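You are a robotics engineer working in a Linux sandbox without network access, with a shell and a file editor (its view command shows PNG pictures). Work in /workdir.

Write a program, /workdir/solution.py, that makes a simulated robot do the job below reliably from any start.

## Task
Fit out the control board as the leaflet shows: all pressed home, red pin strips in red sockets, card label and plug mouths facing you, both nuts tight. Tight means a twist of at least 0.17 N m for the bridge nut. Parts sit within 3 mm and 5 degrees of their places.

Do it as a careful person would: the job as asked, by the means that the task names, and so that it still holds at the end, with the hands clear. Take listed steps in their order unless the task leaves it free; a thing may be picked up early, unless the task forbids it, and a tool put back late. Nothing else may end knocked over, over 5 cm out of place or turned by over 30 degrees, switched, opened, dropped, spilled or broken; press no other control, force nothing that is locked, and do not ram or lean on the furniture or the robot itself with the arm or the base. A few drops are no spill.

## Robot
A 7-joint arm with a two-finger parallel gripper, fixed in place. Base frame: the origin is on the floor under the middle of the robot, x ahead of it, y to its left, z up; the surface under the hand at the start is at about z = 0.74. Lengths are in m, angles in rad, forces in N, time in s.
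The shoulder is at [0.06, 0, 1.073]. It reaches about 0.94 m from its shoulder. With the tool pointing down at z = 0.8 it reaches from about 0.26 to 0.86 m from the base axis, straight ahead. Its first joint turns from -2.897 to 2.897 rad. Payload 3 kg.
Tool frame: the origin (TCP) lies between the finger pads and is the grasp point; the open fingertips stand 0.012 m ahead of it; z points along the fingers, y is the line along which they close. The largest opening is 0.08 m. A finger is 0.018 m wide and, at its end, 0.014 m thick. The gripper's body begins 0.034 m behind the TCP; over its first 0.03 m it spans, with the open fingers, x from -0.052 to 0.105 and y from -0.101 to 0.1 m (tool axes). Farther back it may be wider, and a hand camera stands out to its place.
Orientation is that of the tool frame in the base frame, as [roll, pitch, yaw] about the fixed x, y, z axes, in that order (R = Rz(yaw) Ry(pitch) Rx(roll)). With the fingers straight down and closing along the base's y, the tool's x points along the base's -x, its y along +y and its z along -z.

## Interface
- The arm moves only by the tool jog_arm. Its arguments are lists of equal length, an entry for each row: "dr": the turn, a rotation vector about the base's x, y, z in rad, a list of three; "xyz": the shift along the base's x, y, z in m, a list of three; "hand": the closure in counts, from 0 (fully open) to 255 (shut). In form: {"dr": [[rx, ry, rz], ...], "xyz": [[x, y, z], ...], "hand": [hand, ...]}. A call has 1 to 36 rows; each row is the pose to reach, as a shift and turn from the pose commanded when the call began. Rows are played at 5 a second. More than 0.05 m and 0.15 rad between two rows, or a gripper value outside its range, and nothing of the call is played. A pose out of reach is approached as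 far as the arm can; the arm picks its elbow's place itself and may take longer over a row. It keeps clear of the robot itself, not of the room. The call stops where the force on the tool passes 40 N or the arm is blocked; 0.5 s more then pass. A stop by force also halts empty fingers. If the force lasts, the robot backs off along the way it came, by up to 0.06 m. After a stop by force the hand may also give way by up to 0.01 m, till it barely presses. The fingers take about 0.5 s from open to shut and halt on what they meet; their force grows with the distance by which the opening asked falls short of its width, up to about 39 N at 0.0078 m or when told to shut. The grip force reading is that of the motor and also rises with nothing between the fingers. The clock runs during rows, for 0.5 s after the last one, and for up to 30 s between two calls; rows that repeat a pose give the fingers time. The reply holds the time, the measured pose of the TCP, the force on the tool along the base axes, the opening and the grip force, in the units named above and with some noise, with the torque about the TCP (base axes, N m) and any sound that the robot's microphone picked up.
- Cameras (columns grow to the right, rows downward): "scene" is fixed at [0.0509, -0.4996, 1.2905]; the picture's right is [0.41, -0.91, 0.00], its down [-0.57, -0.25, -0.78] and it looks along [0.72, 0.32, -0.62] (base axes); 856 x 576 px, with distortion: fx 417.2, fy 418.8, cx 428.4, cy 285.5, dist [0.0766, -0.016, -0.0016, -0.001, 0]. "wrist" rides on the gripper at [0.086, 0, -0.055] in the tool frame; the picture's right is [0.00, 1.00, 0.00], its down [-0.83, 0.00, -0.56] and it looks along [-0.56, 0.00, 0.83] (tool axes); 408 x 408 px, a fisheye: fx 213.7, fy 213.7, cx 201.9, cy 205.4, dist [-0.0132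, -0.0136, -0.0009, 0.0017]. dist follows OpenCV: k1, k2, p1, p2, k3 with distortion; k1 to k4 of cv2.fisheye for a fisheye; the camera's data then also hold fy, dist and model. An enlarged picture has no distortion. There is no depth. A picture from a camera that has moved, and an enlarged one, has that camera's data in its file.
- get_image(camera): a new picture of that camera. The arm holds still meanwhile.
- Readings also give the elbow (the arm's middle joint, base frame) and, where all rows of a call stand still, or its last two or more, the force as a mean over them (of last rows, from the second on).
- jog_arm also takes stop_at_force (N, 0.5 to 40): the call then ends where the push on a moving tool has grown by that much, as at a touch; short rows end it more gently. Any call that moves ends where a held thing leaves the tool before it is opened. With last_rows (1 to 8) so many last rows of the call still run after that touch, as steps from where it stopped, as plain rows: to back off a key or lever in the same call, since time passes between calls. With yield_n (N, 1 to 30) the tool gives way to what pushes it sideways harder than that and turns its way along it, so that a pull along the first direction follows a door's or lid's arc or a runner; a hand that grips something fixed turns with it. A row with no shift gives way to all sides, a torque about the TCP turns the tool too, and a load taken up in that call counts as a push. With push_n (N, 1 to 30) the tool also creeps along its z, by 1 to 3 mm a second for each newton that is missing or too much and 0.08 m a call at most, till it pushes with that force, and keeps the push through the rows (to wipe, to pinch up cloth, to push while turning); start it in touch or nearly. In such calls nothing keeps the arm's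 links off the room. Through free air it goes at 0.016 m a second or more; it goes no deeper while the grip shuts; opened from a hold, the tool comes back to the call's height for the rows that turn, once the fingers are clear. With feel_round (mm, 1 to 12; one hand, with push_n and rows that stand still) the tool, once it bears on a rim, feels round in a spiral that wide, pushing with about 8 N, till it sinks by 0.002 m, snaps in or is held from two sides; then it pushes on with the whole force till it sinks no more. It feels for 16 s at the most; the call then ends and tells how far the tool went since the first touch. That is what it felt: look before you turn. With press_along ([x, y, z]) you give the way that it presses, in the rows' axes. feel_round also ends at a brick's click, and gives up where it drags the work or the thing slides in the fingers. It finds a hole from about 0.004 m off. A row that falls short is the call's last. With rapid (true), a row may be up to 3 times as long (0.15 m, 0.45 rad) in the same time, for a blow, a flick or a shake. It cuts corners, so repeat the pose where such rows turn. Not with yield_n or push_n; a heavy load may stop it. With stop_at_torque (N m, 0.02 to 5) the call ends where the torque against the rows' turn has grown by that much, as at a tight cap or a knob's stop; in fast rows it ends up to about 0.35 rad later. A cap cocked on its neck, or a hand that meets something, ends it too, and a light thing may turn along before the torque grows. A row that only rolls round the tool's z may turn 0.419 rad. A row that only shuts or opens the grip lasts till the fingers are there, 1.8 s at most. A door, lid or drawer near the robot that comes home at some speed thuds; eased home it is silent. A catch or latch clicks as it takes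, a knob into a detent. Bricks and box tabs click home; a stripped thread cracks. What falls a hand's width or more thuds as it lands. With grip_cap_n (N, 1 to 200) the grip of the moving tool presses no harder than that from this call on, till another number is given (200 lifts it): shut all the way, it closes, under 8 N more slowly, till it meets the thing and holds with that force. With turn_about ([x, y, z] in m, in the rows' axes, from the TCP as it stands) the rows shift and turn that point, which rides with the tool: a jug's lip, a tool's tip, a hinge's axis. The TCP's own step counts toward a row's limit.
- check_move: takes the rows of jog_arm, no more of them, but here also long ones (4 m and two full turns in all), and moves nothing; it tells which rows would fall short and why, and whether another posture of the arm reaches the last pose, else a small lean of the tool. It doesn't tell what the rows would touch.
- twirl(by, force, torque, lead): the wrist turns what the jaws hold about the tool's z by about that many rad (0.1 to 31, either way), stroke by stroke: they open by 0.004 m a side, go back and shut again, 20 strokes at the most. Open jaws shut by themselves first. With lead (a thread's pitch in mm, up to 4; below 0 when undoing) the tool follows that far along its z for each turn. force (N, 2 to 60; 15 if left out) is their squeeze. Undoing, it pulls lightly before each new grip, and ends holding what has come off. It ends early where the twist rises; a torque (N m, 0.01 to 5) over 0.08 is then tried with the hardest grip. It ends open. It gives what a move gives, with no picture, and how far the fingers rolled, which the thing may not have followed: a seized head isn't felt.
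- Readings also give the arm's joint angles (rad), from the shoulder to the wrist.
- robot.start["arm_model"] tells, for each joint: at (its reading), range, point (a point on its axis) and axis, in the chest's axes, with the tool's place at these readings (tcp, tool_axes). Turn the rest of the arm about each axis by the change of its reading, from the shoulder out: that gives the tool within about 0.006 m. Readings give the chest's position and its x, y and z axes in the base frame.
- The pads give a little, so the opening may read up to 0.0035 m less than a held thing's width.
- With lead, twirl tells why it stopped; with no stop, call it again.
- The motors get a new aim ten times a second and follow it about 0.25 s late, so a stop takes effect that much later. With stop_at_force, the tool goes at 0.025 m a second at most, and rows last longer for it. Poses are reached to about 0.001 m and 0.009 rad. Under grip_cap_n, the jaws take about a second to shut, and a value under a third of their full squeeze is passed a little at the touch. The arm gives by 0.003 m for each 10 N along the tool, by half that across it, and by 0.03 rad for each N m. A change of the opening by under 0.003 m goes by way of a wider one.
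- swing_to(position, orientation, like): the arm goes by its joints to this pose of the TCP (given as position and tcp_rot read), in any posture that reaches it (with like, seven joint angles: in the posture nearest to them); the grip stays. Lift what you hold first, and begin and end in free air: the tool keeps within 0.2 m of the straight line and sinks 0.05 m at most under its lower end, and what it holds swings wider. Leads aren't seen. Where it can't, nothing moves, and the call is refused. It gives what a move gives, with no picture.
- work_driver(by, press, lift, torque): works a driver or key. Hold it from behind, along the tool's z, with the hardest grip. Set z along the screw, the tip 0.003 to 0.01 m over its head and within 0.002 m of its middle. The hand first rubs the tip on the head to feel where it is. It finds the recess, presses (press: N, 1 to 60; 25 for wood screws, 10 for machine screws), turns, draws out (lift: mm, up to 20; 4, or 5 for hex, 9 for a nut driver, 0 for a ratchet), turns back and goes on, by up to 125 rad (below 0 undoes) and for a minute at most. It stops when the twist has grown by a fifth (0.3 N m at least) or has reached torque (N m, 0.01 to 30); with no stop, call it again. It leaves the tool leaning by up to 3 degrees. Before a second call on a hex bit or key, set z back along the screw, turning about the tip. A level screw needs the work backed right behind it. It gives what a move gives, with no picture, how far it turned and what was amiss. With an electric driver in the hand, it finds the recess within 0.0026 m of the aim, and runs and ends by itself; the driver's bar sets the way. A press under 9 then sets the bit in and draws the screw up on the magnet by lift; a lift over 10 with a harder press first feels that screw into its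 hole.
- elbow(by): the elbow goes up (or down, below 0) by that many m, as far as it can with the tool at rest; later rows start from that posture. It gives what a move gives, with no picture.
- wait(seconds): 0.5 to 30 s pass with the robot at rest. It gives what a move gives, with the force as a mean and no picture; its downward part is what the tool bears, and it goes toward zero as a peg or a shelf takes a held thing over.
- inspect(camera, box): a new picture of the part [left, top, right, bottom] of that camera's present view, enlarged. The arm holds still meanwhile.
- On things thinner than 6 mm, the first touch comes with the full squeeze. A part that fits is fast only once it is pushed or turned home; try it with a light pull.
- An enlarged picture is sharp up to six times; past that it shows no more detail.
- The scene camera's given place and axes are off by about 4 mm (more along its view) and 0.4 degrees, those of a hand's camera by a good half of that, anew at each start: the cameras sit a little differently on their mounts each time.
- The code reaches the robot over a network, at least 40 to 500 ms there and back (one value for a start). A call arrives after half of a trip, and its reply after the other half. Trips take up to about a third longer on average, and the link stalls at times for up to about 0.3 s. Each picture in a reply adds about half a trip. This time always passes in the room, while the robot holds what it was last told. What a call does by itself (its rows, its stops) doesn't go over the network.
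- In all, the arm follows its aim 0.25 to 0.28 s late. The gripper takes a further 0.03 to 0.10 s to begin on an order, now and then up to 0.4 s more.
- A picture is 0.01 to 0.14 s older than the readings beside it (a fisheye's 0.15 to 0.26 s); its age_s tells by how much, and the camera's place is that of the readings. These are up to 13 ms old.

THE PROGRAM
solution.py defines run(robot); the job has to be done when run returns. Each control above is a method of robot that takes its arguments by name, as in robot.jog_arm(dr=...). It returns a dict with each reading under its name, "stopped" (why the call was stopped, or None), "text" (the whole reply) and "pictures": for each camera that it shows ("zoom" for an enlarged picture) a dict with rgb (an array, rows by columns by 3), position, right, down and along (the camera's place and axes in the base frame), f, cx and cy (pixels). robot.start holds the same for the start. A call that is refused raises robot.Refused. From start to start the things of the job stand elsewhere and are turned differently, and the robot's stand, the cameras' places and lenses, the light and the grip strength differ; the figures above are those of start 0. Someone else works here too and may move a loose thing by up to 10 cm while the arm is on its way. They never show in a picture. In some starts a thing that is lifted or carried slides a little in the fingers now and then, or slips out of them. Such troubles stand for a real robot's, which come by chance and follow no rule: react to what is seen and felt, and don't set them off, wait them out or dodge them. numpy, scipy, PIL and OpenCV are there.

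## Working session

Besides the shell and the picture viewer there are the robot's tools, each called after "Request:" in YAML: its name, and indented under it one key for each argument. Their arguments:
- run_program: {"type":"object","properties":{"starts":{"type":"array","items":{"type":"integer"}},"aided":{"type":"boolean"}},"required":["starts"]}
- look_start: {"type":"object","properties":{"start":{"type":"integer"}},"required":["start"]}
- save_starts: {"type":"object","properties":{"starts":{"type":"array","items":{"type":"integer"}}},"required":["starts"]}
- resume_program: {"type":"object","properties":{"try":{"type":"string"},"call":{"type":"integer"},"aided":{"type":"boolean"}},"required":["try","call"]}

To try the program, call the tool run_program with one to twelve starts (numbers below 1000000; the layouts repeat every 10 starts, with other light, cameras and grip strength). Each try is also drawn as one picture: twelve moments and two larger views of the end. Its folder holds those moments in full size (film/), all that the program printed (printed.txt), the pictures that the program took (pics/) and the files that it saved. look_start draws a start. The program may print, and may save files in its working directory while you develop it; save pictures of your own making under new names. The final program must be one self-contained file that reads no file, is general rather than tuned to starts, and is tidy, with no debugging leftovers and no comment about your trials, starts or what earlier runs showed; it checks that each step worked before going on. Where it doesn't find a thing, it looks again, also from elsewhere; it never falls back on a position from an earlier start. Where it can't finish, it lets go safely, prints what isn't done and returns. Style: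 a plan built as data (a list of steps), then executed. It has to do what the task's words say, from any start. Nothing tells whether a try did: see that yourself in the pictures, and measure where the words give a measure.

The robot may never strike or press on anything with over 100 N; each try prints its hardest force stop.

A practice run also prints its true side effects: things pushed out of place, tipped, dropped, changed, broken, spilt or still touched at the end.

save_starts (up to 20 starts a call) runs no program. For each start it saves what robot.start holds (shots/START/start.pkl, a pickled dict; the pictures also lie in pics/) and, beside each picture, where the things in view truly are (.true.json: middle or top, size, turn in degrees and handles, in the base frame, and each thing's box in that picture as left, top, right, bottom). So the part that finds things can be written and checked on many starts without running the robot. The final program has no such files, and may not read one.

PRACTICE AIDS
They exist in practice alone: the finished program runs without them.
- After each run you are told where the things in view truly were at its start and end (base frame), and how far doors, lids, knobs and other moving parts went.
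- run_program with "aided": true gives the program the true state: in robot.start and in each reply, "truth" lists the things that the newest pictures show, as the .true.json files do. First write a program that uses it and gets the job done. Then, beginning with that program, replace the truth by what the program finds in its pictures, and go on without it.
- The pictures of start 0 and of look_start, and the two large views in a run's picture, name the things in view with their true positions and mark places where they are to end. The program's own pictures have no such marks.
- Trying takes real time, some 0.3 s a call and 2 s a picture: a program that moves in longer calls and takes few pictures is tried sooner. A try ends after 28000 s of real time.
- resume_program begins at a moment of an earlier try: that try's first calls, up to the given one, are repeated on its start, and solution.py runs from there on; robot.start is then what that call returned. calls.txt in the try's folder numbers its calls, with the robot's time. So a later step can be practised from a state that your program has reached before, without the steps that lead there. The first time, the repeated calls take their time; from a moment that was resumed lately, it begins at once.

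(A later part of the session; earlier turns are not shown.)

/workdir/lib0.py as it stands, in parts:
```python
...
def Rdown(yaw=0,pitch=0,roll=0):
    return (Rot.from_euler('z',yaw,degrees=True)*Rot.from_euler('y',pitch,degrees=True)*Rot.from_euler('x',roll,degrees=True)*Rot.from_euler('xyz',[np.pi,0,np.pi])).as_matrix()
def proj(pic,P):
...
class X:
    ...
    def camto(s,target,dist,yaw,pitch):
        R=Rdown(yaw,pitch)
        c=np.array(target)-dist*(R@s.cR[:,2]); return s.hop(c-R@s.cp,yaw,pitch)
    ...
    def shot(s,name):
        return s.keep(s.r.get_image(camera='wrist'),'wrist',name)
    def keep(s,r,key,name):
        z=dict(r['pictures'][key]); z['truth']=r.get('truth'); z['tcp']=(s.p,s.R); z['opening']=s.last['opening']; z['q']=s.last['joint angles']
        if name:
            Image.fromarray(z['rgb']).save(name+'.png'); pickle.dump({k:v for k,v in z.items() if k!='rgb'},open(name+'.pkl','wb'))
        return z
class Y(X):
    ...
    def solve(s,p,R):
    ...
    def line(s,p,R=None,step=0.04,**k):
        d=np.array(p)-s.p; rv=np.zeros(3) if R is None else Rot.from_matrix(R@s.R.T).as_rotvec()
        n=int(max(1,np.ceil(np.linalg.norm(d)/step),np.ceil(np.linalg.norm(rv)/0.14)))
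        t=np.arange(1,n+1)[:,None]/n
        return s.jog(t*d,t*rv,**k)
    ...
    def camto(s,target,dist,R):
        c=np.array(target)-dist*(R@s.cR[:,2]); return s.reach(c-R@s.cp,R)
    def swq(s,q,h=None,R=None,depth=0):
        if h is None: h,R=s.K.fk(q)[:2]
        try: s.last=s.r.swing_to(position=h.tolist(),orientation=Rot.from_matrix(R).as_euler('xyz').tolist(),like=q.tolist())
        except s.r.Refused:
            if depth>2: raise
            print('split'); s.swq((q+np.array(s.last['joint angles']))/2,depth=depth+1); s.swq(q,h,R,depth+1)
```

```bash
cd /workdir; for d in $(ls -d runs/* | tail -2); do echo $d; grep -v STOP $d/printed.txt | cut -c1-200 | tail -30; grep STOP $d/printed.txt | head -3; done
```

```text
runs/007_start0
runs/007_start2
0 0 [0.4496 0.5004 0.7523] [-2.1 -3.1  7.3] [-0.05 -0.08 -0.03] [0.534, 0.815, 0.38, 1.817, -0.494, 0.606, -3.491]
15 0 [0.4493 0.4985 0.7541] [-0.3  0.   0.7] [-0.02 -0.04 -0.02] [0.264, 0.876, 0.572, 1.941, -0.737, 0.333, -3.4]
20 0 [0.4497 0.5005 0.7553] [0.5 0.  0.7] [-0.03  0.    0.01] [0.194, 0.916, 0.618, 1.953, -0.817, 0.258, -3.374]
25 0 [0.4492 0.4997 0.7549] [-0.6  0.4  0.2] [-0.02  0.04 -0.01] [0.134, 0.958, 0.644, 1.97, -0.913, 0.166, -3.334]
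30 0 [0.4508 0.4994 0.7549] [-0.4 -1.   0.7] [-0.01  0.04  0.  ] [0.106, 0.99, 0.641, 1.979, -0.955, 0.061, -3.332]
40 0 [0.4489 0.4979 0.7553] [ 0.6  1.  -0.3] [-0.04  0.02  0.02] [0.049, 1.073, 0.641, 1.974, -1.1, -0.117, -3.285]
-30 0 [0.4501 0.4998 0.7552] [-0.3 -0.6  0.7] [0.01 0.01 0.  ] [0.902, 0.979, 0.113, 1.363, -0.391, 1.285, -3.52]
-45 0 [0.4508 0.5003 0.7723] [-0.3  0.   1.3] [ 0.06 -0.04 -0.01] [0.977, 1.169, 0.096, 0.993, -0.45, 1.693, -3.555]
-50 0 [0.4509 0.5004 0.7821] [-0.5 -0.2  0.4] [ 0.06 -0.01 -0.04] [1.009, 1.272, 0.084, 0.799, -0.48, 1.859, -3.59]
-55 0 [0.45   0.4988 0.7968] [ 0.6 -0.2  0.1] [0.01 0.04 0.  ] [1.004, 1.494, 0.284, 0.396, -0.737, 2.126, -3.66]
-60 0 [0.4489 0.498  0.8034] [ 0.7 -0.5  0.6] [-0.01 -0.01 -0.03] [0.97, 1.454, 0.372, 0.471, -0.81, 2.129, -3.625]
-65 0 [0.4482 0.4977 0.8097] [ 0.2  0.6 -0.1] [ 0.    0.03 -0.04] [0.977, 1.45, 0.367, 0.463, -0.813, 2.147, -3.63]
-70 0 [0.4493 0.4971 0.8133] [ 0.5  0.8 -0.8] [ 0.   -0.05 -0.01] [0.983, 1.457, 0.361, 0.442, -0.819, 2.159, -3.648]
-80 0 [0.4494 0.497  0.8048] [ 0.  -0.9 -0.1] [ 0.    0.01 -0.02] [0.99, 1.477, 0.353, 0.426, -0.815, 2.149, -3.643]
-90 0 [0.4485 0.4984 0.8114] [-0.5  0.9  0. ] [ 0.    0.   -0.04] [0.984, 1.443, 0.344, 0.469, -0.798, 2.142, -3.632]
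0 20 [0.4487 0.5004 0.7561] [-0.5 -0.5  1.1] [0.   0.02 0.  ] [0.478, 0.81, 0.464, 1.878, -1.236, 0.609, -2.859]
0 30 [0.4499 0.5001 0.7572] [ 0.7 -1.6  0.9] [ 0.    0.   -0.01] [0.576, 0.782, 0.389, 1.892, -1.456, 0.648, -2.616]
0 -30 [0.4492 0.5003 0.7686] [0.8 0.2 0.2] [0. 0. 0.] [0.136, 1.19, 0.897, 1.477, -0.492, 1.196, -3.651]
0 45 [0.4509 0.5007 0.7815] [-0.1  0.6 -0.1] [-0.03  0.06  0.03] [0.517, 0.771, 0.532, 1.944, -1.766, 0.911, -2.374]
STOP stopped in row 9: the force on the tool changed by as much as was asked; the commanded pose now lies on the row's line, as far along as the tool got
STOP stopped in row 10: the force on the tool changed by as much as was asked; the commanded pose now lies on the row's line, as far along as the tool got
STOP stopped in row 10: the force on the tool changed by as much as was asked; the commanded pose now lies on the row's line, as far along as the tool got
```

```bash
cd /workdir
cat > ba.py <<'EOF'
import numpy as np, cv2, pickle, glob, itertools
from scipy.spatial.transform import Rotation as Rot
from scipy.optimize import least_squares
def load(n):
    d=pickle.load(open(n+'.pkl','rb')); d['rgb']=cv2.imread(n+'.png')[:,:,::-1].copy(); d['A']=np.stack([d['right'],d['down'],d['along']],1); d['name']=n
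    d['A']=Rot.from_matrix(d['A']).as_matrix(); return d
def cam(d,c):
    return d['position']+d['A']@c[:3], d['A']@Rot.from_rotvec(c[3:6]).as_matrix()
def pr(d,c,P):
    p,A=cam(d,c); q=(P-p)@A; return q[...,:2]/q[...,2:]*d['f']+[d['cx'],d['cy']]
def ortho(d,c,o,ex,ey,xs,ys):
    X,Y=np.meshgrid(xs,ys); P=o+X[...,None]*ex+Y[...,None]*ey; uv=pr(d,c,P).astype(np.float32)
    return cv2.remap(d['rgb'],uv[...,0],uv[...,1],cv2.INTER_CUBIC)
if __name__=='__main__':
    V=[load(f[:-4]) for f in sorted(glob.glob('runs/007_start0/B[0-9]*.pkl'))]
    c=np.zeros(6); z=0.749
    for it in range(3):
        xs=np.arange(-0.09,0.09,0.00025); ys=np.arange(-0.135,0.135,0.00025); o=np.array([0.656,0.012,z])
        O=[cv2.cvtColor(ortho(d,c,o,np.array([1.,0,0]),np.array([0,1.,0]),xs,ys),cv2.COLOR_RGB2GRAY) for d in V]
        a=np.radians(4); ex=np.array([np.sin(a),-np.cos(a),0]); ey=np.array([np.cos(a),np.sin(a),0])
        # text labels on the pcb, found as bright flat patches in the top views
        pts=[]
        for i in range(6):
            m=cv2.erode((O[i]>0).astype(np.uint8),np.ones((45,45)))
            g=cv2.goodFeaturesToTrack(O[i],60,0.01,25,mask=m,blockSize=9)
            pts+=[(i,int(u),int(v)) for u,v in g[:,0]]
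        obs=[];R=[26,8,4][it]
        for i,u,v in pts:
            T=O[i][v-14:v+15,u-14:u+15]; tr=[]
            if T.shape!=(29,29): continue
            for j in range(len(V)):
                W=O[j][max(0,v-14-R):v+15+R,max(0,u-14-R):u+15+R]
                if W.shape!=(29+2*R,29+2*R) or W.min()==0: continue
                r=cv2.matchTemplate(W,T,cv2.TM_CCOEFF_NORMED); y,x=np.unravel_index(r.argmax(),r.shape)
                if r.max()<0.9 or not(0<x<2*R and 0<y<2*R): continue
                dx=(r[y,x-1]-r[y,x+1])/(2*(r[y,x-1]+r[y,x+1]-2*r[y,x])); dy=(r[y-1,x]-r[y+1,x])/(2*(r[y-1,x]+r[y+1,x]-2*r[y,x]))
                P=o+[xs[u]+(x+dx-R)*0.00025,ys[v]+(y+dy-R)*0.00025,0]; tr.append((j,pr(V[j],c,P)))
            if len({j//6 for j,_ in tr})>=7: obs.append(tr)
        print(len(obs))
        def res(c,ret=False):
            C=[cam(d,c) for d in V]; out=[];Ps=[]
            for tr in obs:
                p=np.array([C[j][0] for j,_ in tr]); r=np.array([C[j][1]@[(uv[0]-V[j]['cx'])/V[j]['f'],(uv[1]-V[j]['cy'])/V[j]['f'],1] for j,uv in tr]); r/=np.linalg.norm(r,axis=1,keepdims=True)
                M=np.eye(3)-r[:,:,None]*r[:,None,:]; P=np.linalg.solve(M.sum(0),(M@p[:,:,None]).sum(0)[:,0]); Ps.append(P)
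                out.append((M@(P-p)[:,:,None]).ravel()*1000)
            return (np.array(Ps),out) if ret else np.concatenate(out)
        s=least_squares(res,c,loss='cauchy',f_scale=0.15,x_scale=1e-3); c=s.x; Ps,out=res(c,True); z=np.median(Ps[:,2])
        print(np.round(c*1000,2),np.median(np.abs(s.fun)),s.fun.std(),z,np.percentile(Ps[:,2],[10,25,75,90]))
    for k in range(8):
        e=np.array([o.reshape(-1,3)[n] for tr,o in zip(obs,out) for n,(j,_) in enumerate(tr) if j//6==k]); print(k,len(e),np.round(np.median(e,0),3))
    np.save('cal0.npy',c)
EOF
python3 ba.py
```

```text
27
[ 0.06  0.1   2.74  0.8  -0.3  -0.4 ] 0.03280680676436282 0.059093249139296415 0.7532838553719217 [0.75312571 0.75321496 0.75330026 0.75331282]
47
[ 0.22  0.1   2.83  0.84 -0.97  0.79] 0.031681878631081385 0.062407392536588044 0.7532480487179783 [0.75299824 0.75317265 0.75325877 0.7532748 ]
49
[ 0.22  0.1   2.82  0.85 -0.97  0.91] 0.03219943542009019 0.06417492398179317 0.7532416473644332 [0.75299845 0.7531203  0.75325969 0.75327158]
0 75 [ 0.036 -0.001 -0.003]
1 71 [-0.084  0.045 -0.021]
2 67 [-0.02  -0.01   0.001]
3 70 [-0.025  0.002 -0.001]
4 71 [0.068 0.067 0.005]
5 71 [-0.005 -0.084 -0.004]
6 43 [-0.029 -0.011  0.008]
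7 86 [0.038 0.031 0.041]
```

```bash
cd /workdir; cat > meas.py <<'EOF'
from ba import *
c=np.load('cal0.npy')
def grid(im,xs,ys,step=0.01):
    im=im.copy()
    for x in np.arange(np.ceil(xs.min()/step),xs.max()/step):
        u=int(round((x*step-xs[0])/(xs[1]-xs[0]))); im[::6,u:u+1]=255; cv2.putText(im,'%d'%round(x*step*1000),(u+1,10),0,0.35,(255,255,0))
    for y in np.arange(np.ceil(ys.min()/step),ys.max()/step):
        v=int(round((y*step-ys[0])/(ys[1]-ys[0]))); im[v:v+1,::6]=255; cv2.putText(im,'%d'%round(y*step*1000),(1,v-1),0,0.35,(255,255,0))
    return im
def gam(im,g=0.6): return (255*(im/255.)**g).astype(np.uint8)
def save(n,im): cv2.imwrite(n,im[:,:,::-1])
def mosaic(V,o,ex,ey,xs,ys):
    out=None
    for d in V:
        X,Y=np.meshgrid(xs,ys); uv=pr(d,c,o+X[...,None]*ex+Y[...,None]*ey); w=-np.abs(uv-204).max(-1)
        im=ortho(d,c,o,ex,ey,xs,ys)
        if out is None: out=im;W=w
        else: m=w>W; out[m]=im[m]; W=np.maximum(w,W)
    return out
if __name__=='__main__':
    a=np.radians(-86); ex=np.array([np.cos(a),np.sin(a),0]); ey=np.array([-np.sin(a),np.cos(a),0])
    V=[load(f[:-4]) for f in sorted(glob.glob('runs/007_start0/B0??.pkl'))]
    xs=np.arange(-0.13,0.13,0.00016); ys=np.arange(0.082,-0.082,-0.00016)
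    save('/tmp/a.png',grid(gam(mosaic(V,np.array([0.656,0.012,0.7532+0.0075]),ex,ey,xs,ys)),xs,ys))
EOF
python3 meas.py
```

```text
(no output)
```

View /tmp/a.png

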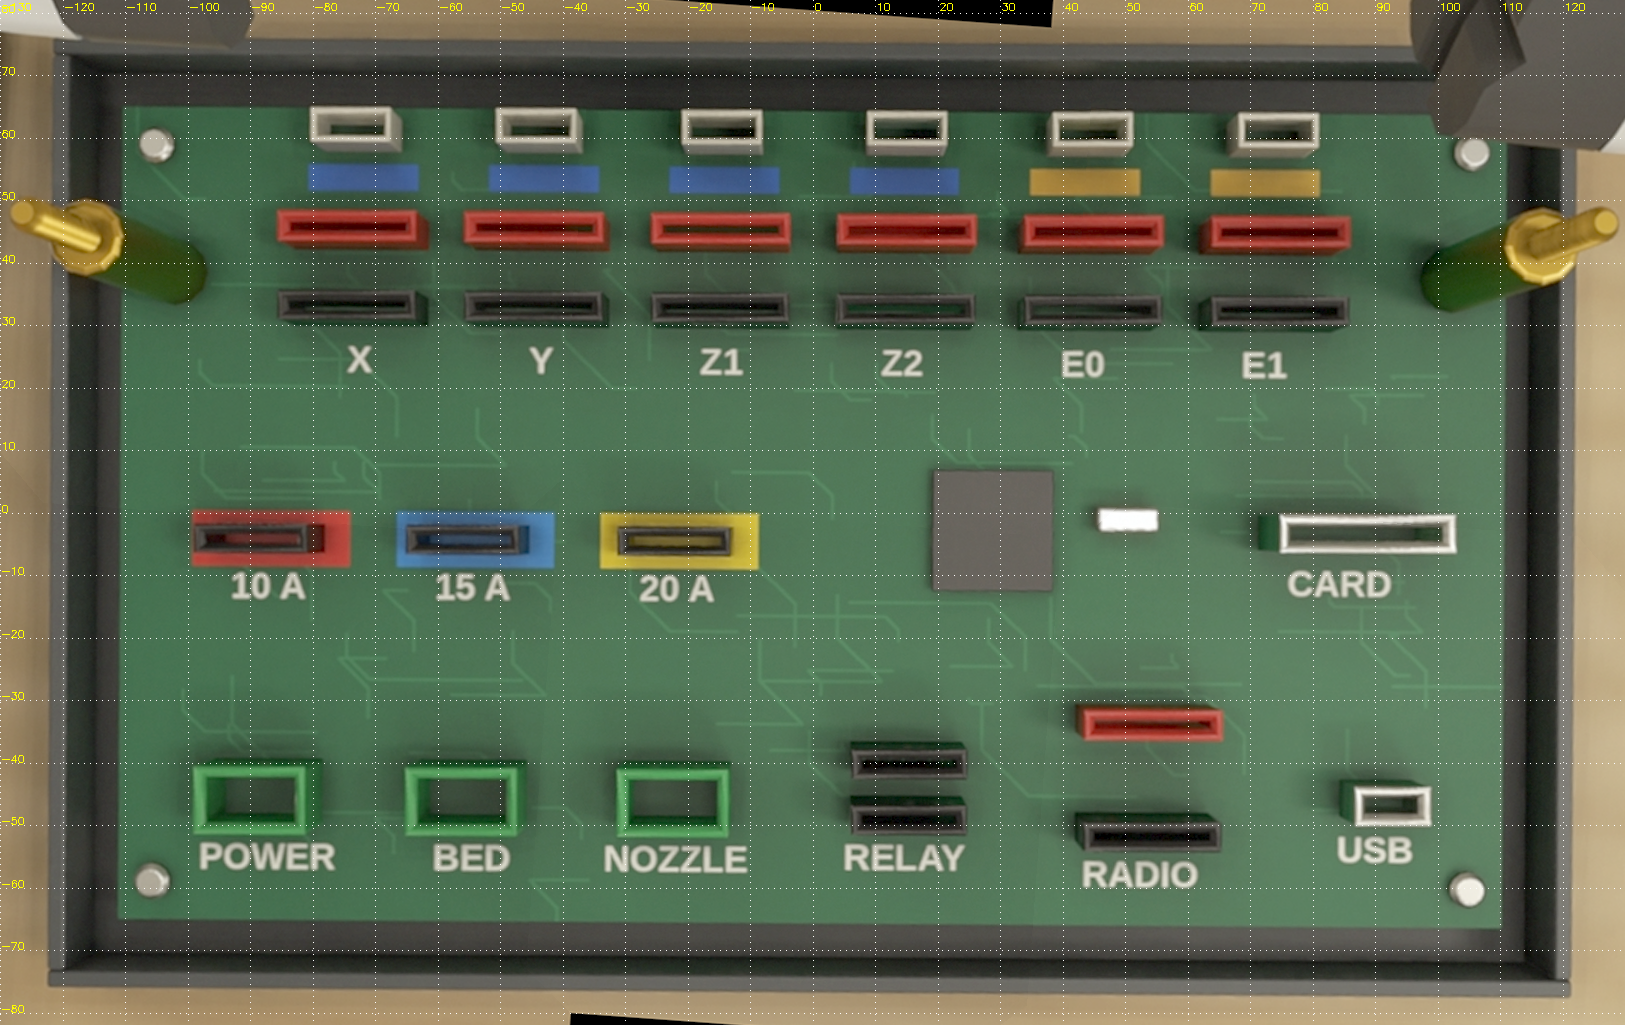

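```bash
mkdir -p /workdir/src; cd /workdir; cat > src/10_geometry.py <<'EOF'
import itertools
from dataclasses import dataclass, field

import cv2
import numpy as np
from scipy.spatial.transform import Rotation

MM = 0.001
UP = np.array([0.0, 0.0, 1.0])


# ---------------------------------------------------------------- rigid motions

def pose(R=None, p=(0, 0, 0)):
    T = np.eye(4)
    T[:3, 3] = p
    if R is not None:
        T[:3, :3] = R
    return T


def turn(axis, degrees):
    return Rotation.from_euler(axis, degrees, degrees=True).as_matrix()


def inverse(T):
    return pose(T[:3, :3].T, -T[:3, :3].T @ T[:3, 3])


def apply(T, points):
    return np.asarray(points) @ T[:3, :3].T + T[:3, 3]


def shifted(T, by):
    return pose(T[:3, :3], T[:3, 3] + by)


def unit(v):
    return v / (np.linalg.norm(v, axis=-1, keepdims=True) + 1e-12)


def rotvec(R):
    return Rotation.from_matrix(R).as_rotvec()


def rotmat(v):
    return Rotation.from_rotvec(v).as_matrix()


def degrees_between(a, b):
    return np.degrees(np.arccos(np.clip(unit(a) @ unit(b), -1, 1)))


def heading(v):
    return np.degrees(np.arctan2(v[1], v[0]))


def levelled(T):
    """The same pose with its z axis set upright by the least turn."""
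    axis = np.cross(T[:3, 2], UP)
    return pose(rotmat(unit(axis) * np.radians(degrees_between(T[:3, 2], UP))) @ T[:3, :3], T[:3, 3])


# ---------------------------------------------------------------- shapes

@dataclass
class Solid:
    """A box or an upright cylinder; flat ones are prints."""
    colour: str
    lo: np.ndarray
    hi: np.ndarray
    bevel: float = 0.0
    round: bool = False


def box(colour, x, y, wide, deep, z0, z1, bevel=0.0):
    return Solid(colour, np.array([x - wide / 2, y - deep / 2, z0]) * MM,
                 np.array([x + wide / 2, y + deep / 2, z1]) * MM, bevel * MM)


def disc(colour, x, y, diameter, z0, z1):
    solid = box(colour, x, y, diameter, diameter, z0, z1)
    solid.round = True
    return solid


def spaced(a, b, step):
    n = max(1, round((b - a) / step))
    return a + (np.arange(n) + 0.5) * (b - a) / n


def box_edges(solid, step):
    """Rows of: point on the bevel's axis, tangent, and the normals of the two faces that meet there."""
    lo, hi, eye = solid.lo + solid.bevel, solid.hi - solid.bevel, np.eye(3)
    for a in range(3):
        b, c = (a + 1) % 3, (a + 2) % 3
        if hi[a] - lo[a] < 0.9 * MM:
            continue
        for sb, sc, t in itertools.product((-1, 1), (-1, 1), spaced(lo[a], hi[a], step)):
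            p = np.where(eye[b] * sb + eye[c] * sc > 0, hi, lo)
            p[a] = t
            yield p, eye[a], eye[b] * sb, eye[c] * sc


def disc_edges(solid, step):
    middle, radius = (solid.lo + solid.hi) / 2, (solid.hi[0] - solid.lo[0]) / 2
    n = int(np.clip(2 * np.pi * radius / step, 16, 48))
    ring = lambda k: np.array([np.cos(2 * np.pi * k / n), np.sin(2 * np.pi * k / n), 0])
    for k in range(n):
        rim = middle * [1, 1, 0] + radius * ring(k)
        yield rim + UP * solid.hi[2], np.cross(UP, ring(k)), ring(k), UP
        if solid.hi[2] - solid.lo[2] > 0.9 * MM:
            yield rim + UP * solid.lo[2], np.cross(UP, ring(k)), ring(k), -UP
            for z in spaced(solid.lo[2], solid.hi[2], step):
                yield rim + UP * z, UP, ring(k - 0.5), ring(k + 0.5)


def surface(solid, step):
    """Rows of: point on the surface, normal."""
    middle, half = (solid.lo + solid.hi) / 2, (solid.hi - solid.lo) / 2
    for a, side in itertools.product(range(3), (-1, 1)):
        b, c = (a + 1) % 3, (a + 2) % 3
        if min(half[b], half[c]) < 0.5 * MM:
            continue
        for u, v in itertools.product(spaced(-half[b], half[b], step), spaced(-half[c], half[c], step)):
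            d, normal = np.zeros(3), np.eye(3)[a] * side
            d[[a, b, c]] = side * half[a], u, v
            if solid.round and a < 2:
                normal = unit(d * [1, 1, 0])
                d = normal * half[0] + UP * d[2]
            if not solid.round or np.hypot(d[0], d[1]) <= half[0] * 1.001:
                yield middle + d, normal


def blocked(points, eye, lo, hi):
    """Which points are hidden from the eye by one of the boxes lo..hi."""
    if not len(points):
        return np.zeros(0, bool)
    ray = eye - points
    rate = (1 / np.where(np.abs(ray) < 1e-9, 1e-9, ray)).astype(np.float32)
    start = points.astype(np.float32)
    enter, leave = np.zeros((len(points), len(lo)), np.float32), np.ones((len(points), len(lo)), np.float32)
    for k in range(3):
        a = (lo[:, k].astype(np.float32) - start[:, k, None]) * rate[:, k, None]
        b = (hi[:, k].astype(np.float32) - start[:, k, None]) * rate[:, k, None]
        enter, leave = np.maximum(enter, np.minimum(a, b)), np.minimum(leave, np.maximum(a, b))
    return (enter < leave).any(axis=1)


class Shape:
    """Solids in one frame, with sample points on their edges and faces."""

    def __init__(self, solids, step=1.5 * MM):
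        self.solids = solids
        self.lo, self.hi = np.array([s.lo for s in solids]), np.array([s.hi for s in solids])
        self.middle = (self.lo.min(0) + self.hi.max(0)) / 2
        self.size = self.hi.max(0) - self.lo.min(0)
        inset = np.array([np.r_[(s.hi - s.lo)[:2] * 0.146, 0] if s.round else np.full(3, 0.3 * s.bevel) for s in solids])
        thick = ((self.hi - self.lo) > 0.5 * MM).all(axis=1)
        self.core = (self.lo + inset + 0.05 * MM)[thick], (self.hi - inset - 0.05 * MM)[thick]
        edges = [list((disc_edges if s.round else box_edges)(s, step)) for s in solids]
        self.edge_solid = np.repeat(np.arange(len(solids)), [len(e) for e in edges])
        self.edge, self.tangent, self.normal_a, self.normal_b = np.array(sum(edges, [])).transpose(1, 0, 2)
        self.bevel = np.array([s.bevel for s in solids])[self.edge_solid, None]
        self.smooth = (self.normal_a * self.normal_b).sum(1) > 0.5
        faces = [list(surface(s, 1.3 * step)) for s in solids]
        self.skin_colour = np.repeat([s.colour for s in solids], [len(f) for f in faces])
        self.skin, self.skin_normal = np.array(sum(faces, [])).transpose(1, 0, 2)
        self.corners = np.array([c for s in solids for c in itertools.product(*zip(s.lo, s.hi))])

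    def edges_seen(self, eye, among=True):
        """Indices and places of the edge samples that show from the eye (given in the shape's frame)."""
        ray = eye - self.edge
        a, b = (self.normal_a * ray).sum(1) > 0, (self.normal_b * ray).sum(1) > 0
        index = np.flatnonzero(np.where(self.smooth, a != b, a | b) & among)
        crease = unit(self.normal_a[index] + self.normal_b[index])
        side = unit(np.cross(self.tangent[index], ray[index]))
        side *= np.sign((side * crease).sum(1))[:, None]
        points = self.edge[index] + self.bevel[index] * np.where((a != b)[index, None], side, crease)
        clear = ~blocked(points, eye, *self.core)
        return index[clear], points[clear]

    def skin_seen(self, eye):
        index = np.flatnonzero((self.skin_normal * unit(eye - self.skin)).sum(1) > 0.2)
        return index[~blocked(self.skin[index] + 0.1 * MM * self.skin_normal[index], eye, *self.core)]
EOF
cat > src/30_view.py <<'EOF'


# ---------------------------------------------------------------- pictures and fitting

class View:
    """An undistorted picture with its camera's pose and the boxes that stand in front of it."""

    def __init__(self, picture, camera, screens=()):
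        self.rgb, self.camera, self.screens = picture["rgb"], camera, list(screens)
        self.f, self.centre = picture["f"], np.array([picture["cx"], picture["cy"]])
        self.soft = cv2.GaussianBlur(np.log(self.rgb.astype(np.float32) + 25), (0, 0), 0.8)

    @property
    def eye(self):
        return self.camera[:3, 3]

    def pixels(self, points):
        q = (points - self.eye) @ self.camera[:3, :3]
        return q[..., :2] / np.maximum(q[..., 2:], 1e-3) * self.f + self.centre

    def rays(self, pixels):
        flat = (np.asarray(pixels, float) - self.centre) / self.f
        return unit(np.concatenate([flat, np.ones_like(flat[..., :1])], -1) @ self.camera[:3, :3].T)

    def on_plane(self, pixels, z):
        ray = self.rays(pixels)
        return self.eye + ray * ((z - self.eye[2]) / np.minimum(ray[..., 2:], -1e-3))

    def inside(self, points, border=3):
        uv = self.pixels(points)
        return ((uv > border) & (uv < np.array(self.rgb.shape[1::-1]) - 1 - border)).all(-1)

    def shows(self, points):
        seen = self.inside(points)
        for T, lo, hi in self.screens:
            back = inverse(T)
            seen[seen] = ~blocked(apply(back, points[seen]), apply(back, self.eye), lo, hi)
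        return seen

    def edge_offsets(self, uv, normal, spread):
        """How far along its normal the nearest clear edge lies from each pixel, and how clear it is."""
        t = np.linspace(-2.5 * spread, 2.5 * spread, 21)
        at = (uv[:, None] + t[:, None] * normal[:, None]).astype(np.float32)
        half = 0.6 * normal[:, None].astype(np.float32)
        step = np.linalg.norm(sample(self.soft, at + half) - sample(self.soft, at - half), axis=2)
        top = step.max(1, keepdims=True)
        weight = (step / (top + 1e-6)) ** 2 * step / (step + 0.15) * np.exp(-0.5 * (t / spread) ** 2)
        offset = weight @ t / (weight.sum(1) + 1e-9)
        scatter = (weight * (t - offset[:, None]) ** 2).sum(1) / (weight.sum(1) + 1e-9)
        gain = 1 / np.clip(1 - scatter / spread ** 2, 0.45, 1)
        return offset * gain, top[:, 0] ** 2 / (top[:, 0] ** 2 + 0.06 ** 2)


def sample(image, at):
    at = np.asarray(at, np.float32)
    return cv2.remap(image, at[..., 0], at[..., 1], cv2.INTER_LINEAR, borderMode=cv2.BORDER_REPLICATE)


def outline(shape, T, view):
    """Visible edge samples: indices, world points, pixels, picture normals, pixels moved per metre."""
    index, local = shape.edges_seen(apply(inverse(T), view.eye), view.inside(apply(T, shape.edge)))
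    points = apply(T, local)
    seen = view.shows(points)
    index, points = index[seen], points[seen]
    uv = view.pixels(points)
    along = unit(view.pixels(points + 1e-4 * shape.tangent[index] @ T[:3, :3].T) - uv)
    normal = along[:, ::-1] * [-1, 1]
    depth = (points - view.eye) @ view.camera[:3, 2]
    lean = -(normal * (uv - view.centre)).sum(1) / view.f
    return index, points, uv, normal, np.c_[normal, lean] @ view.camera[:3, :3].T * (view.f / depth)[:, None]


def edge_terms(shape, T, view, spread):
    """Linearised edge errors: indices, points, pixels per metre, offsets and robust weights."""
    index, points, uv, normal, rate = outline(shape, T, view)
    if not len(index):
        return index, points, rate, np.zeros(0), np.zeros(0)
    offset, clear = view.edge_offsets(uv, normal, spread)
    return index, points, rate, offset, clear / (1 + (offset / (1.2 * spread)) ** 2)


def moved(T, about, step):
    R = rotmat(step[:3])
    return pose(R @ T[:3, :3], about + R @ (T[:3, 3] - about) + step[3:6])
EOF
cat > dims.py <<'EOF'
exec(open('/workdir/src/10_geometry.py').read()); exec(open('/workdir/src/30_view.py').read())
import ba, glob, json, pickle
c0=np.load('/workdir/cal0.npy')
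def fingers(w):
    lo=[];hi=[]
    for s in (-1,1):
        for y0,y1,z0,z1,x in((0,14,-6,12,9.5),(8,28,-36,-6,11)):
            ys=sorted([s*(w/2+y0*MM),s*(w/2+y1*MM)]); lo.append([-x*MM,ys[0],z0*MM]); hi.append([x*MM,ys[1],z1*MM])
    return np.array(lo),np.array(hi)
def view(n,c=c0):
    try: d=ba.load(n)
    except FileNotFoundError:
        d=json.load(open(n+'.json')); d={k:np.array(v) if isinstance(v,list) else v for k,v in d.items()}; d['rgb']=cv2.imread(n+'.png')[:,:,::-1].copy(); d['A']=Rotation.from_matrix(np.stack([d['right'],d['down'],d['along']],1)).as_matrix()
    p,A=ba.cam(d,c); sc=[(pose(d['tcp'][1],d['tcp'][0]),*fingers(d['opening']))] if 'tcp' in d else []
    v=View(d,pose(A,p),sc); v.d=d; return v
def fitpose(sh,T,V,spreads=(8,8,6,6,4,4,3,2,2,1.5,1.5),free=(2,3,4)):
    free=list(free)
    for s in spreads:
        H=np.zeros((6,6));g=np.zeros(6); c=apply(T,sh.middle)
        for v in V:
            i,P,a,o,w=edge_terms(sh,T,v,s); J=np.c_[np.cross(P-c,a),a]; H+=J.T@(J*w[:,None]); g+=J.T@(w*o)
        st=np.zeros(6); st[free]=np.linalg.solve(H[np.ix_(free,free)]+1e-6*np.eye(len(free)),g[free]); T=moved(T,c,st)
    return T
def fitdims(make,p,sets,spreads=(4,3,3,2,2,1.5,1.5,1.2,1.2),fixed=(),step=1.5*MM):
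    """sets: list of [T,views,free]"""
    p=dict(p); names=[k for k in p if k not in fixed]
    for s in spreads:
        sh=Shape(make(**p),step); D=[]
        u=(sh.edge-sh.lo[sh.edge_solid])/(sh.hi-sh.lo+1e-12)[sh.edge_solid]
        u=np.where(u<0.02,0,np.where(u>0.98,1,u))
        for k in names:
            S=make(**{**p,k:p[k]+1}); dl=np.array([x.lo for x in S])-sh.lo; dh=np.array([x.hi for x in S])-sh.hi
            D.append(dl[sh.edge_solid]*(1-u)+dh[sh.edge_solid]*u)
        D=np.array(D); n=len(names); N=n+6*len(sets); H=np.eye(N)*1e-6; H[:n,:n]+=np.eye(n)*20; g=np.zeros(N)
        for m,(T,V,free) in enumerate(sets):
            c=apply(T,sh.middle)
            for v in V:
                i,P,a,o,w=edge_terms(sh,T,v,s); J=np.zeros((len(i),N)); J[:,:n]=np.einsum('kij,ij->ik',D[:,i],a@T[:3,:3])
                J[:,n+6*m+np.array(free)]=np.c_[np.cross(P-c,a),a][:,list(free)]; H+=J.T@(J*w[:,None]); g+=J.T@(w*o)
        st=np.linalg.solve(H,g)
        for k,d in zip(names,st): p[k]+=d
        for m,S in enumerate(sets): S[0]=moved(S[0],apply(S[0],sh.middle),st[n+6*m:n+6*m+6])
    print({k:round(float(v),2) for k,v in p.items()})
    for T,_,_ in sets: print(np.round(T[:3,3],4),np.round(Rotation.from_matrix(T[:3,:3]).as_euler('xyz',degrees=True),2))
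    return p,Shape(make(**p),step)
def overlay(sh,T,v,k=1.0,g=0.65):
    im=cv2.resize((255*(v.rgb/255.)**g).astype(np.uint8),None,fx=k,fy=k,interpolation=cv2.INTER_CUBIC)
    for u in outline(sh,T,v)[2]: cv2.circle(im,tuple(np.round(((u+0.5)*k-0.5)*16).astype(int)),12,(255,0,255),-1,cv2.LINE_AA,4)
    return im[::-1,::-1]
def tile(ims,cols,name):
    ims=list(ims)
    while len(ims)%cols: ims.append(ims[0]*0)
    cv2.imwrite(name,np.vstack([np.hstack(ims[i:i+cols]) for i in range(0,len(ims),cols)])[:,:,::-1])
EOF
cat > /tmp/t.py <<'EOF'
import sys; sys.path.insert(0,'/workdir')
from dims import *
def board(**k):
    g=lambda n:k[n]; Z=g('Z'); S=[]
    S.append(box('pcb',0,0,g('pw'),g('pd'),Z-1.6,Z))
    for i in range(6):
        x=g('dx')+(i-2.5)*g('dp')
        S+=[box('red',x,g('dy')+g('ds'),g('dw'),g('dd'),Z,g('dz')),box('black',x,g('dy')-g('ds'),g('dw'),g('dd'),Z,g('dz')),box('white',x,g('wy'),g('ww'),g('wd'),Z,g('wz')),box('blue',x,g('by'),g('bw'),g('bd'),Z,Z+.1)]
    for i in range(3):
        x=g('fx')+i*g('fp')
        S+=[box('black',x,g('fy'),g('fw'),g('fd'),Z,g('fz')),box('red',x,g('fy'),g('mw'),g('md'),Z,Z+.1),box('green',g('px')+i*g('pp'),g('py'),g('pgw'),g('pgd'),Z,g('pz'))]
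    for s in(-1,1):
        S+=[box('black',g('rx'),g('ry')+s*g('rs'),g('rw'),g('rd'),Z,g('rz')),box('black',g('ax'),g('ay')+s*g('as_'),g('aw'),g('ad'),Z,g('az'))]
        S+=[disc('gold',s*g('sx'),g('sy'),g('sd'),Z,g('sz')),disc('gold',s*g('sx'),g('sy'),g('td'),g('sz'),g('tz'))]
        S+=[box('black',s*(g('ow')-g('ot'))/2,0,g('ot'),g('od'),0,g('oz')),box('black',0,s*(g('od')-g('ot'))/2,g('ow'),g('ot'),0,g('oz'))]
    S+=[box('silver',g('ux'),g('uy'),g('uw'),g('ud'),Z,g('uz')),box('silver',g('cx'),g('cy'),g('cw'),g('cd'),Z,g('cz')),box('black',g('kx'),g('ky'),g('kw'),g('kw'),Z,g('kz'))]
    return S
p=dict(Z=13.1,pw=228,pd=134,dx=0,dp=30,dy=39,ds=6.35,dw=22.3,dd=4.8,dz=20.5,wy=62,ww=13,wd=5.5,wz=19.5,by=55,bw=18,bd=4,fx=-90,fp=34,fy=-4,fw=18.3,fd=4.6,fz=21,mw=26,md=9,px=-90,pp=34,py=-46,pgw=18,pgd=11,pz=21,rx=16,ry=-44,rs=4.5,rw=18.5,rd=4.8,rz=21,ax=54,ay=-42,as_=8.9,aw=22.3,ad=4.8,az=20.5,sx=105,sy=39,sd=10,sz=45,td=5,tz=60,ow=248,od=154,ot=2.5,oz=16,ux=93,uy=-46,uw=12,ud=6,uz=20.5,cx=87,cy=-2,cw=27.5,cd=6,cz=25,kx=30,ky=-2,kw=20,kz=14.5)
V=[view(f[:-4]) for f in sorted(glob.glob('runs/007_start0/B[0-9]*.pkl'))]
T=pose(turn('z',-86.35),[0.6555,0.0124,0.74])
sh=Shape(board(**p),3*MM); T=fitpose(sh,T,V[:6],(4,3,2,2))
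sets=[[T,V,(2,3,4)]]
p,sh=fitdims(board,p,sets,(6,5,5,4,4,3,3,2,2,1.5,1.5,1.2,1.2),step=2.5*MM)
tile([overlay(sh,sets[0][0],V[i],1.3) for i in (43,45,47,42,44,46)],3,'/tmp/a.png')
EOF
time python3 /tmp/t.py
```

```text
{'Z': 13.0, 'pw': 228.61, 'pd': 134.11, 'dx': -0.02, 'dp': 29.8, 'dy': 38.71, 'ds': 6.86, 'dw': 22.1, 'dd': 1.3, 'dz': 21.84, 'wy': 62.72, 'ww': 12.86, 'wd': 5.04, 'wz': 20.44, 'by': 54.32, 'bw': 18.25, 'bd': 7.25, 'fx': -89.36, 'fp': 33.75, 'fy': -3.93, 'fw': 17.91, 'fd': 4.55, 'fz': 21.85, 'mw': 26.25, 'md': 9.35, 'px': -89.85, 'pp': 33.76, 'py': -45.62, 'pgw': 16.6, 'pgd': 10.71, 'pz': 21.98, 'rx': 16.05, 'ry': -43.58, 'rs': 4.5, 'rw': 18.09, 'rd': 3.62, 'rz': 20.13, 'ax': 54.74, 'ay': -41.49, 'as_': 9.04, 'aw': 22.07, 'ad': 3.97, 'az': 19.9, 'sx': 105.37, 'sy': 39.92, 'sd': 10.64, 'sz': 43.24, 'td': 3.27, 'tz': 60.57, 'ow': 242.49, 'od': 149.29, 'ot': 0.01, 'oz': 16.73, 'ux': 93.13, 'uy': -45.38, 'uw': 10.8, 'ud': 5.11, 'uz': 18.96, 'cx': 87.27, 'cy': -1.92, 'cw': 27.52, 'cd': 5.74, 'cz': 24.8, 'kx': 29.81, 'ky': -1.89, 'kw': 19.56, 'kz': 14.25}
[0.6552 0.0121 0.74  ] [  0.     0.   -86.38]
real	0m17.408s
user	0m22.868s
sys	0m0.555s
```

View /tmp/a.png

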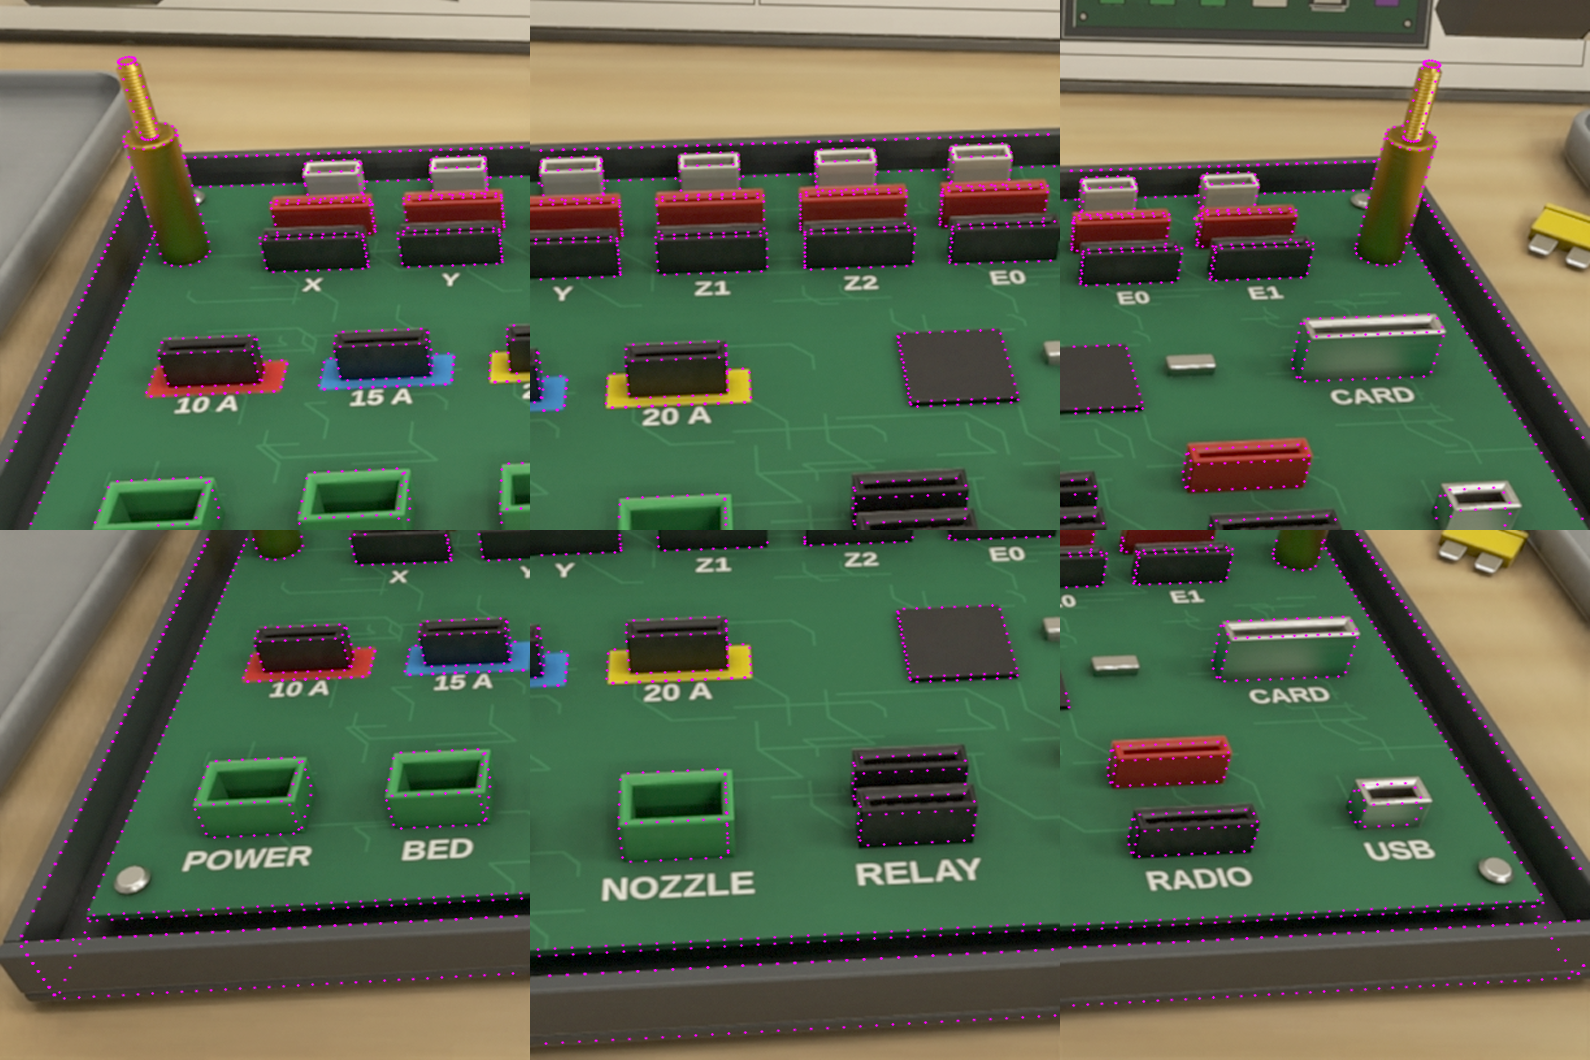

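```bash
cd /workdir; python3 - <<'EOF'
s=open('ba.py').read()
s=s.replace("return q[...,:2]/q[...,2:]*d['f']+","return q[...,:2]/q[...,2:]*d['f']*(1+c[6])+").replace("c=np.zeros(6)","c=np.zeros(7)")
s=s.replace("(uv[0]-V[j]['cx'])/V[j]['f'],(uv[1]-V[j]['cy'])/V[j]['f'],1]","(uv[0]-V[j]['cx'])/V[j]['f'],(uv[1]-V[j]['cy'])/V[j]['f'],1+c[6]]")
s=s.replace("np.save('cal0.npy',c)","np.save('cal0f.npy',c)")
open('ba7.py','w').write(s)
EOF
python3 ba7.py; for s in 0 1 2 3 4 5 6 7 8 9; do python3 -c "
import json;d=json.load(open('shots/$s/pics/000_wrist.json'));print(d['f'],d['fy'],d['cx'],d['cy'],d['dist'])"; done
```

```text
27
[ 0.06  0.11  2.36  0.85 -0.32 -0.49  2.1 ] 0.03160525536025417 0.058491816883739764 0.7532482798301441 [0.75312647 0.75320314 0.75327529 0.75329557]
48
[ 0.18  0.09  2.15  0.78 -0.82  0.45  3.43] 0.029164428283230185 0.060894690524048 0.7532127400806654 [0.75299563 0.75317109 0.75322594 0.75324717]
47
[ 0.2   0.07  2.16  0.74 -0.89  0.53  3.54] 0.029706962685021373 0.0632979618089009 0.753200736461887 [0.75299208 0.75305144 0.75322496 0.75324917]
0 72 [ 0.028  0.003 -0.001]
1 67 [-0.085  0.029 -0.033]
2 64 [-0.019 -0.021  0.002]
3 66 [-0.021  0.004 -0.001]
4 69 [0.078 0.066 0.004]
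5 69 [-0.006 -0.071 -0.003]
6 40 [-0.02  -0.02   0.018]
7 82 [0.023 0.027 0.03 ]
213.7 213.7 201.9 205.4 [-0.0132, -0.0136, -0.0009, 0.0017]
213.7 213.7 201.9 205.4 [-0.0132, -0.0136, -0.0009, 0.0017]
213.7 213.7 201.9 205.4 [-0.0132, -0.0136, -0.0009, 0.0017]
213.7 213.7 201.9 205.4 [-0.0132, -0.0136, -0.0009, 0.0017]
213.7 213.7 201.9 205.4 [-0.0132, -0.0136, -0.0009, 0.0017]
213.7 213.7 201.9 205.4 [-0.0132, -0.0136, -0.0009, 0.0017]
213.7 213.7 201.9 205.4 [-0.0132, -0.0136, -0.0009, 0.0017]
213.7 213.7 201.9 205.4 [-0.0132, -0.0136, -0.0009, 0.0017]
213.7 213.7 201.9 205.4 [-0.0132, -0.0136, -0.0009, 0.0017]
213.7 213.7 201.9 205.4 [-0.0132, -0.0136, -0.0009, 0.0017]
```

```bash
cd /workdir; for s in 0 1 2 3; do python3 -c "
import json;d=json.load(open('shots/$s/pics/000_scene.json'));print(d['f'],d['fy'],d['cx'],d['cy'],d['dist'])"; done
cat kin.py lib0.py > solution.py; cat >> solution.py <<'EOF'
def run(robot):
    x=Y(robot)
    b=[t for t in robot.start['truth'] if t['name']=='control board'][0]
    B=np.array([*b['centre'][:2],0.755]); a=np.radians(b['yaw']); ex=np.array([np.cos(a),np.sin(a),0]); ey=np.array([-ex[1],ex[0],0])
    def tile(P,h,name):
        A=x.R@x.cR; pic=dict(x.w,position=x.p+x.R@x.cp,right=A[:,0],down=A[:,1],along=A[:,2])
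        uv=proj(pic,np.array(P)+[[h,h,0],[h,-h,0],[-h,h,0],[-h,-h,0]]); lo=np.clip(uv.min(0),0,408); hi=np.clip(uv.max(0),0,408)
        x.keep(robot.inspect(camera='wrist',box=[*map(float,lo),*map(float,hi)]),'zoom',name)
    x.line([*x.p[:2],1.1])
    for k,y in enumerate([-0.43,0.03,0.49]):
        p=np.array([0.6 if k!=1 else 0.64,y*0.9,1.12])
        q,e=x.solve(p,Rdown(0,10)); x.swq(q)
        x.shot(f'S{k}')
        for i,xx in enumerate([0.41,0.64,0.87]):
            for j,dy in enumerate([-0.115,0.115]):
                tile([xx,y+dy,0.745],0.125,f'S{k}{i}{j}')
    for k,(yaw,pitch,s,d) in enumerate([(0,25,-1,0.17),(0,25,1,0.17),(90,5,1,0.2),(180,30,0,0.24),(-90,5,-1,0.2)]):
        c=B+ex*0.075*s
        x.camto(c,d,Rdown(yaw,pitch))
        if s:
            for j,dy in enumerate([0.04,-0.025]): tile(c+ey*dy,0.035,f'C{k}{j}')
        else:
            for j,dx in enumerate([0.055,-0.055]): tile(c+ex*dx,0.06,f'C{k}{j}')
EOF
```

```text
417.2 418.8 428.4 285.5 [0.0766, -0.016, -0.0016, -0.001, 0]
395.6 397.1 428.4 285.5 [0.0766, -0.016, -0.0016, -0.001, 0]
363.0 364.4 428.4 285.5 [0.0766, -0.016, -0.0016, -0.001, 0]
340.3 341.6 428.4 285.5 [0.0766, -0.016, -0.0016, -0.001, 0]
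```

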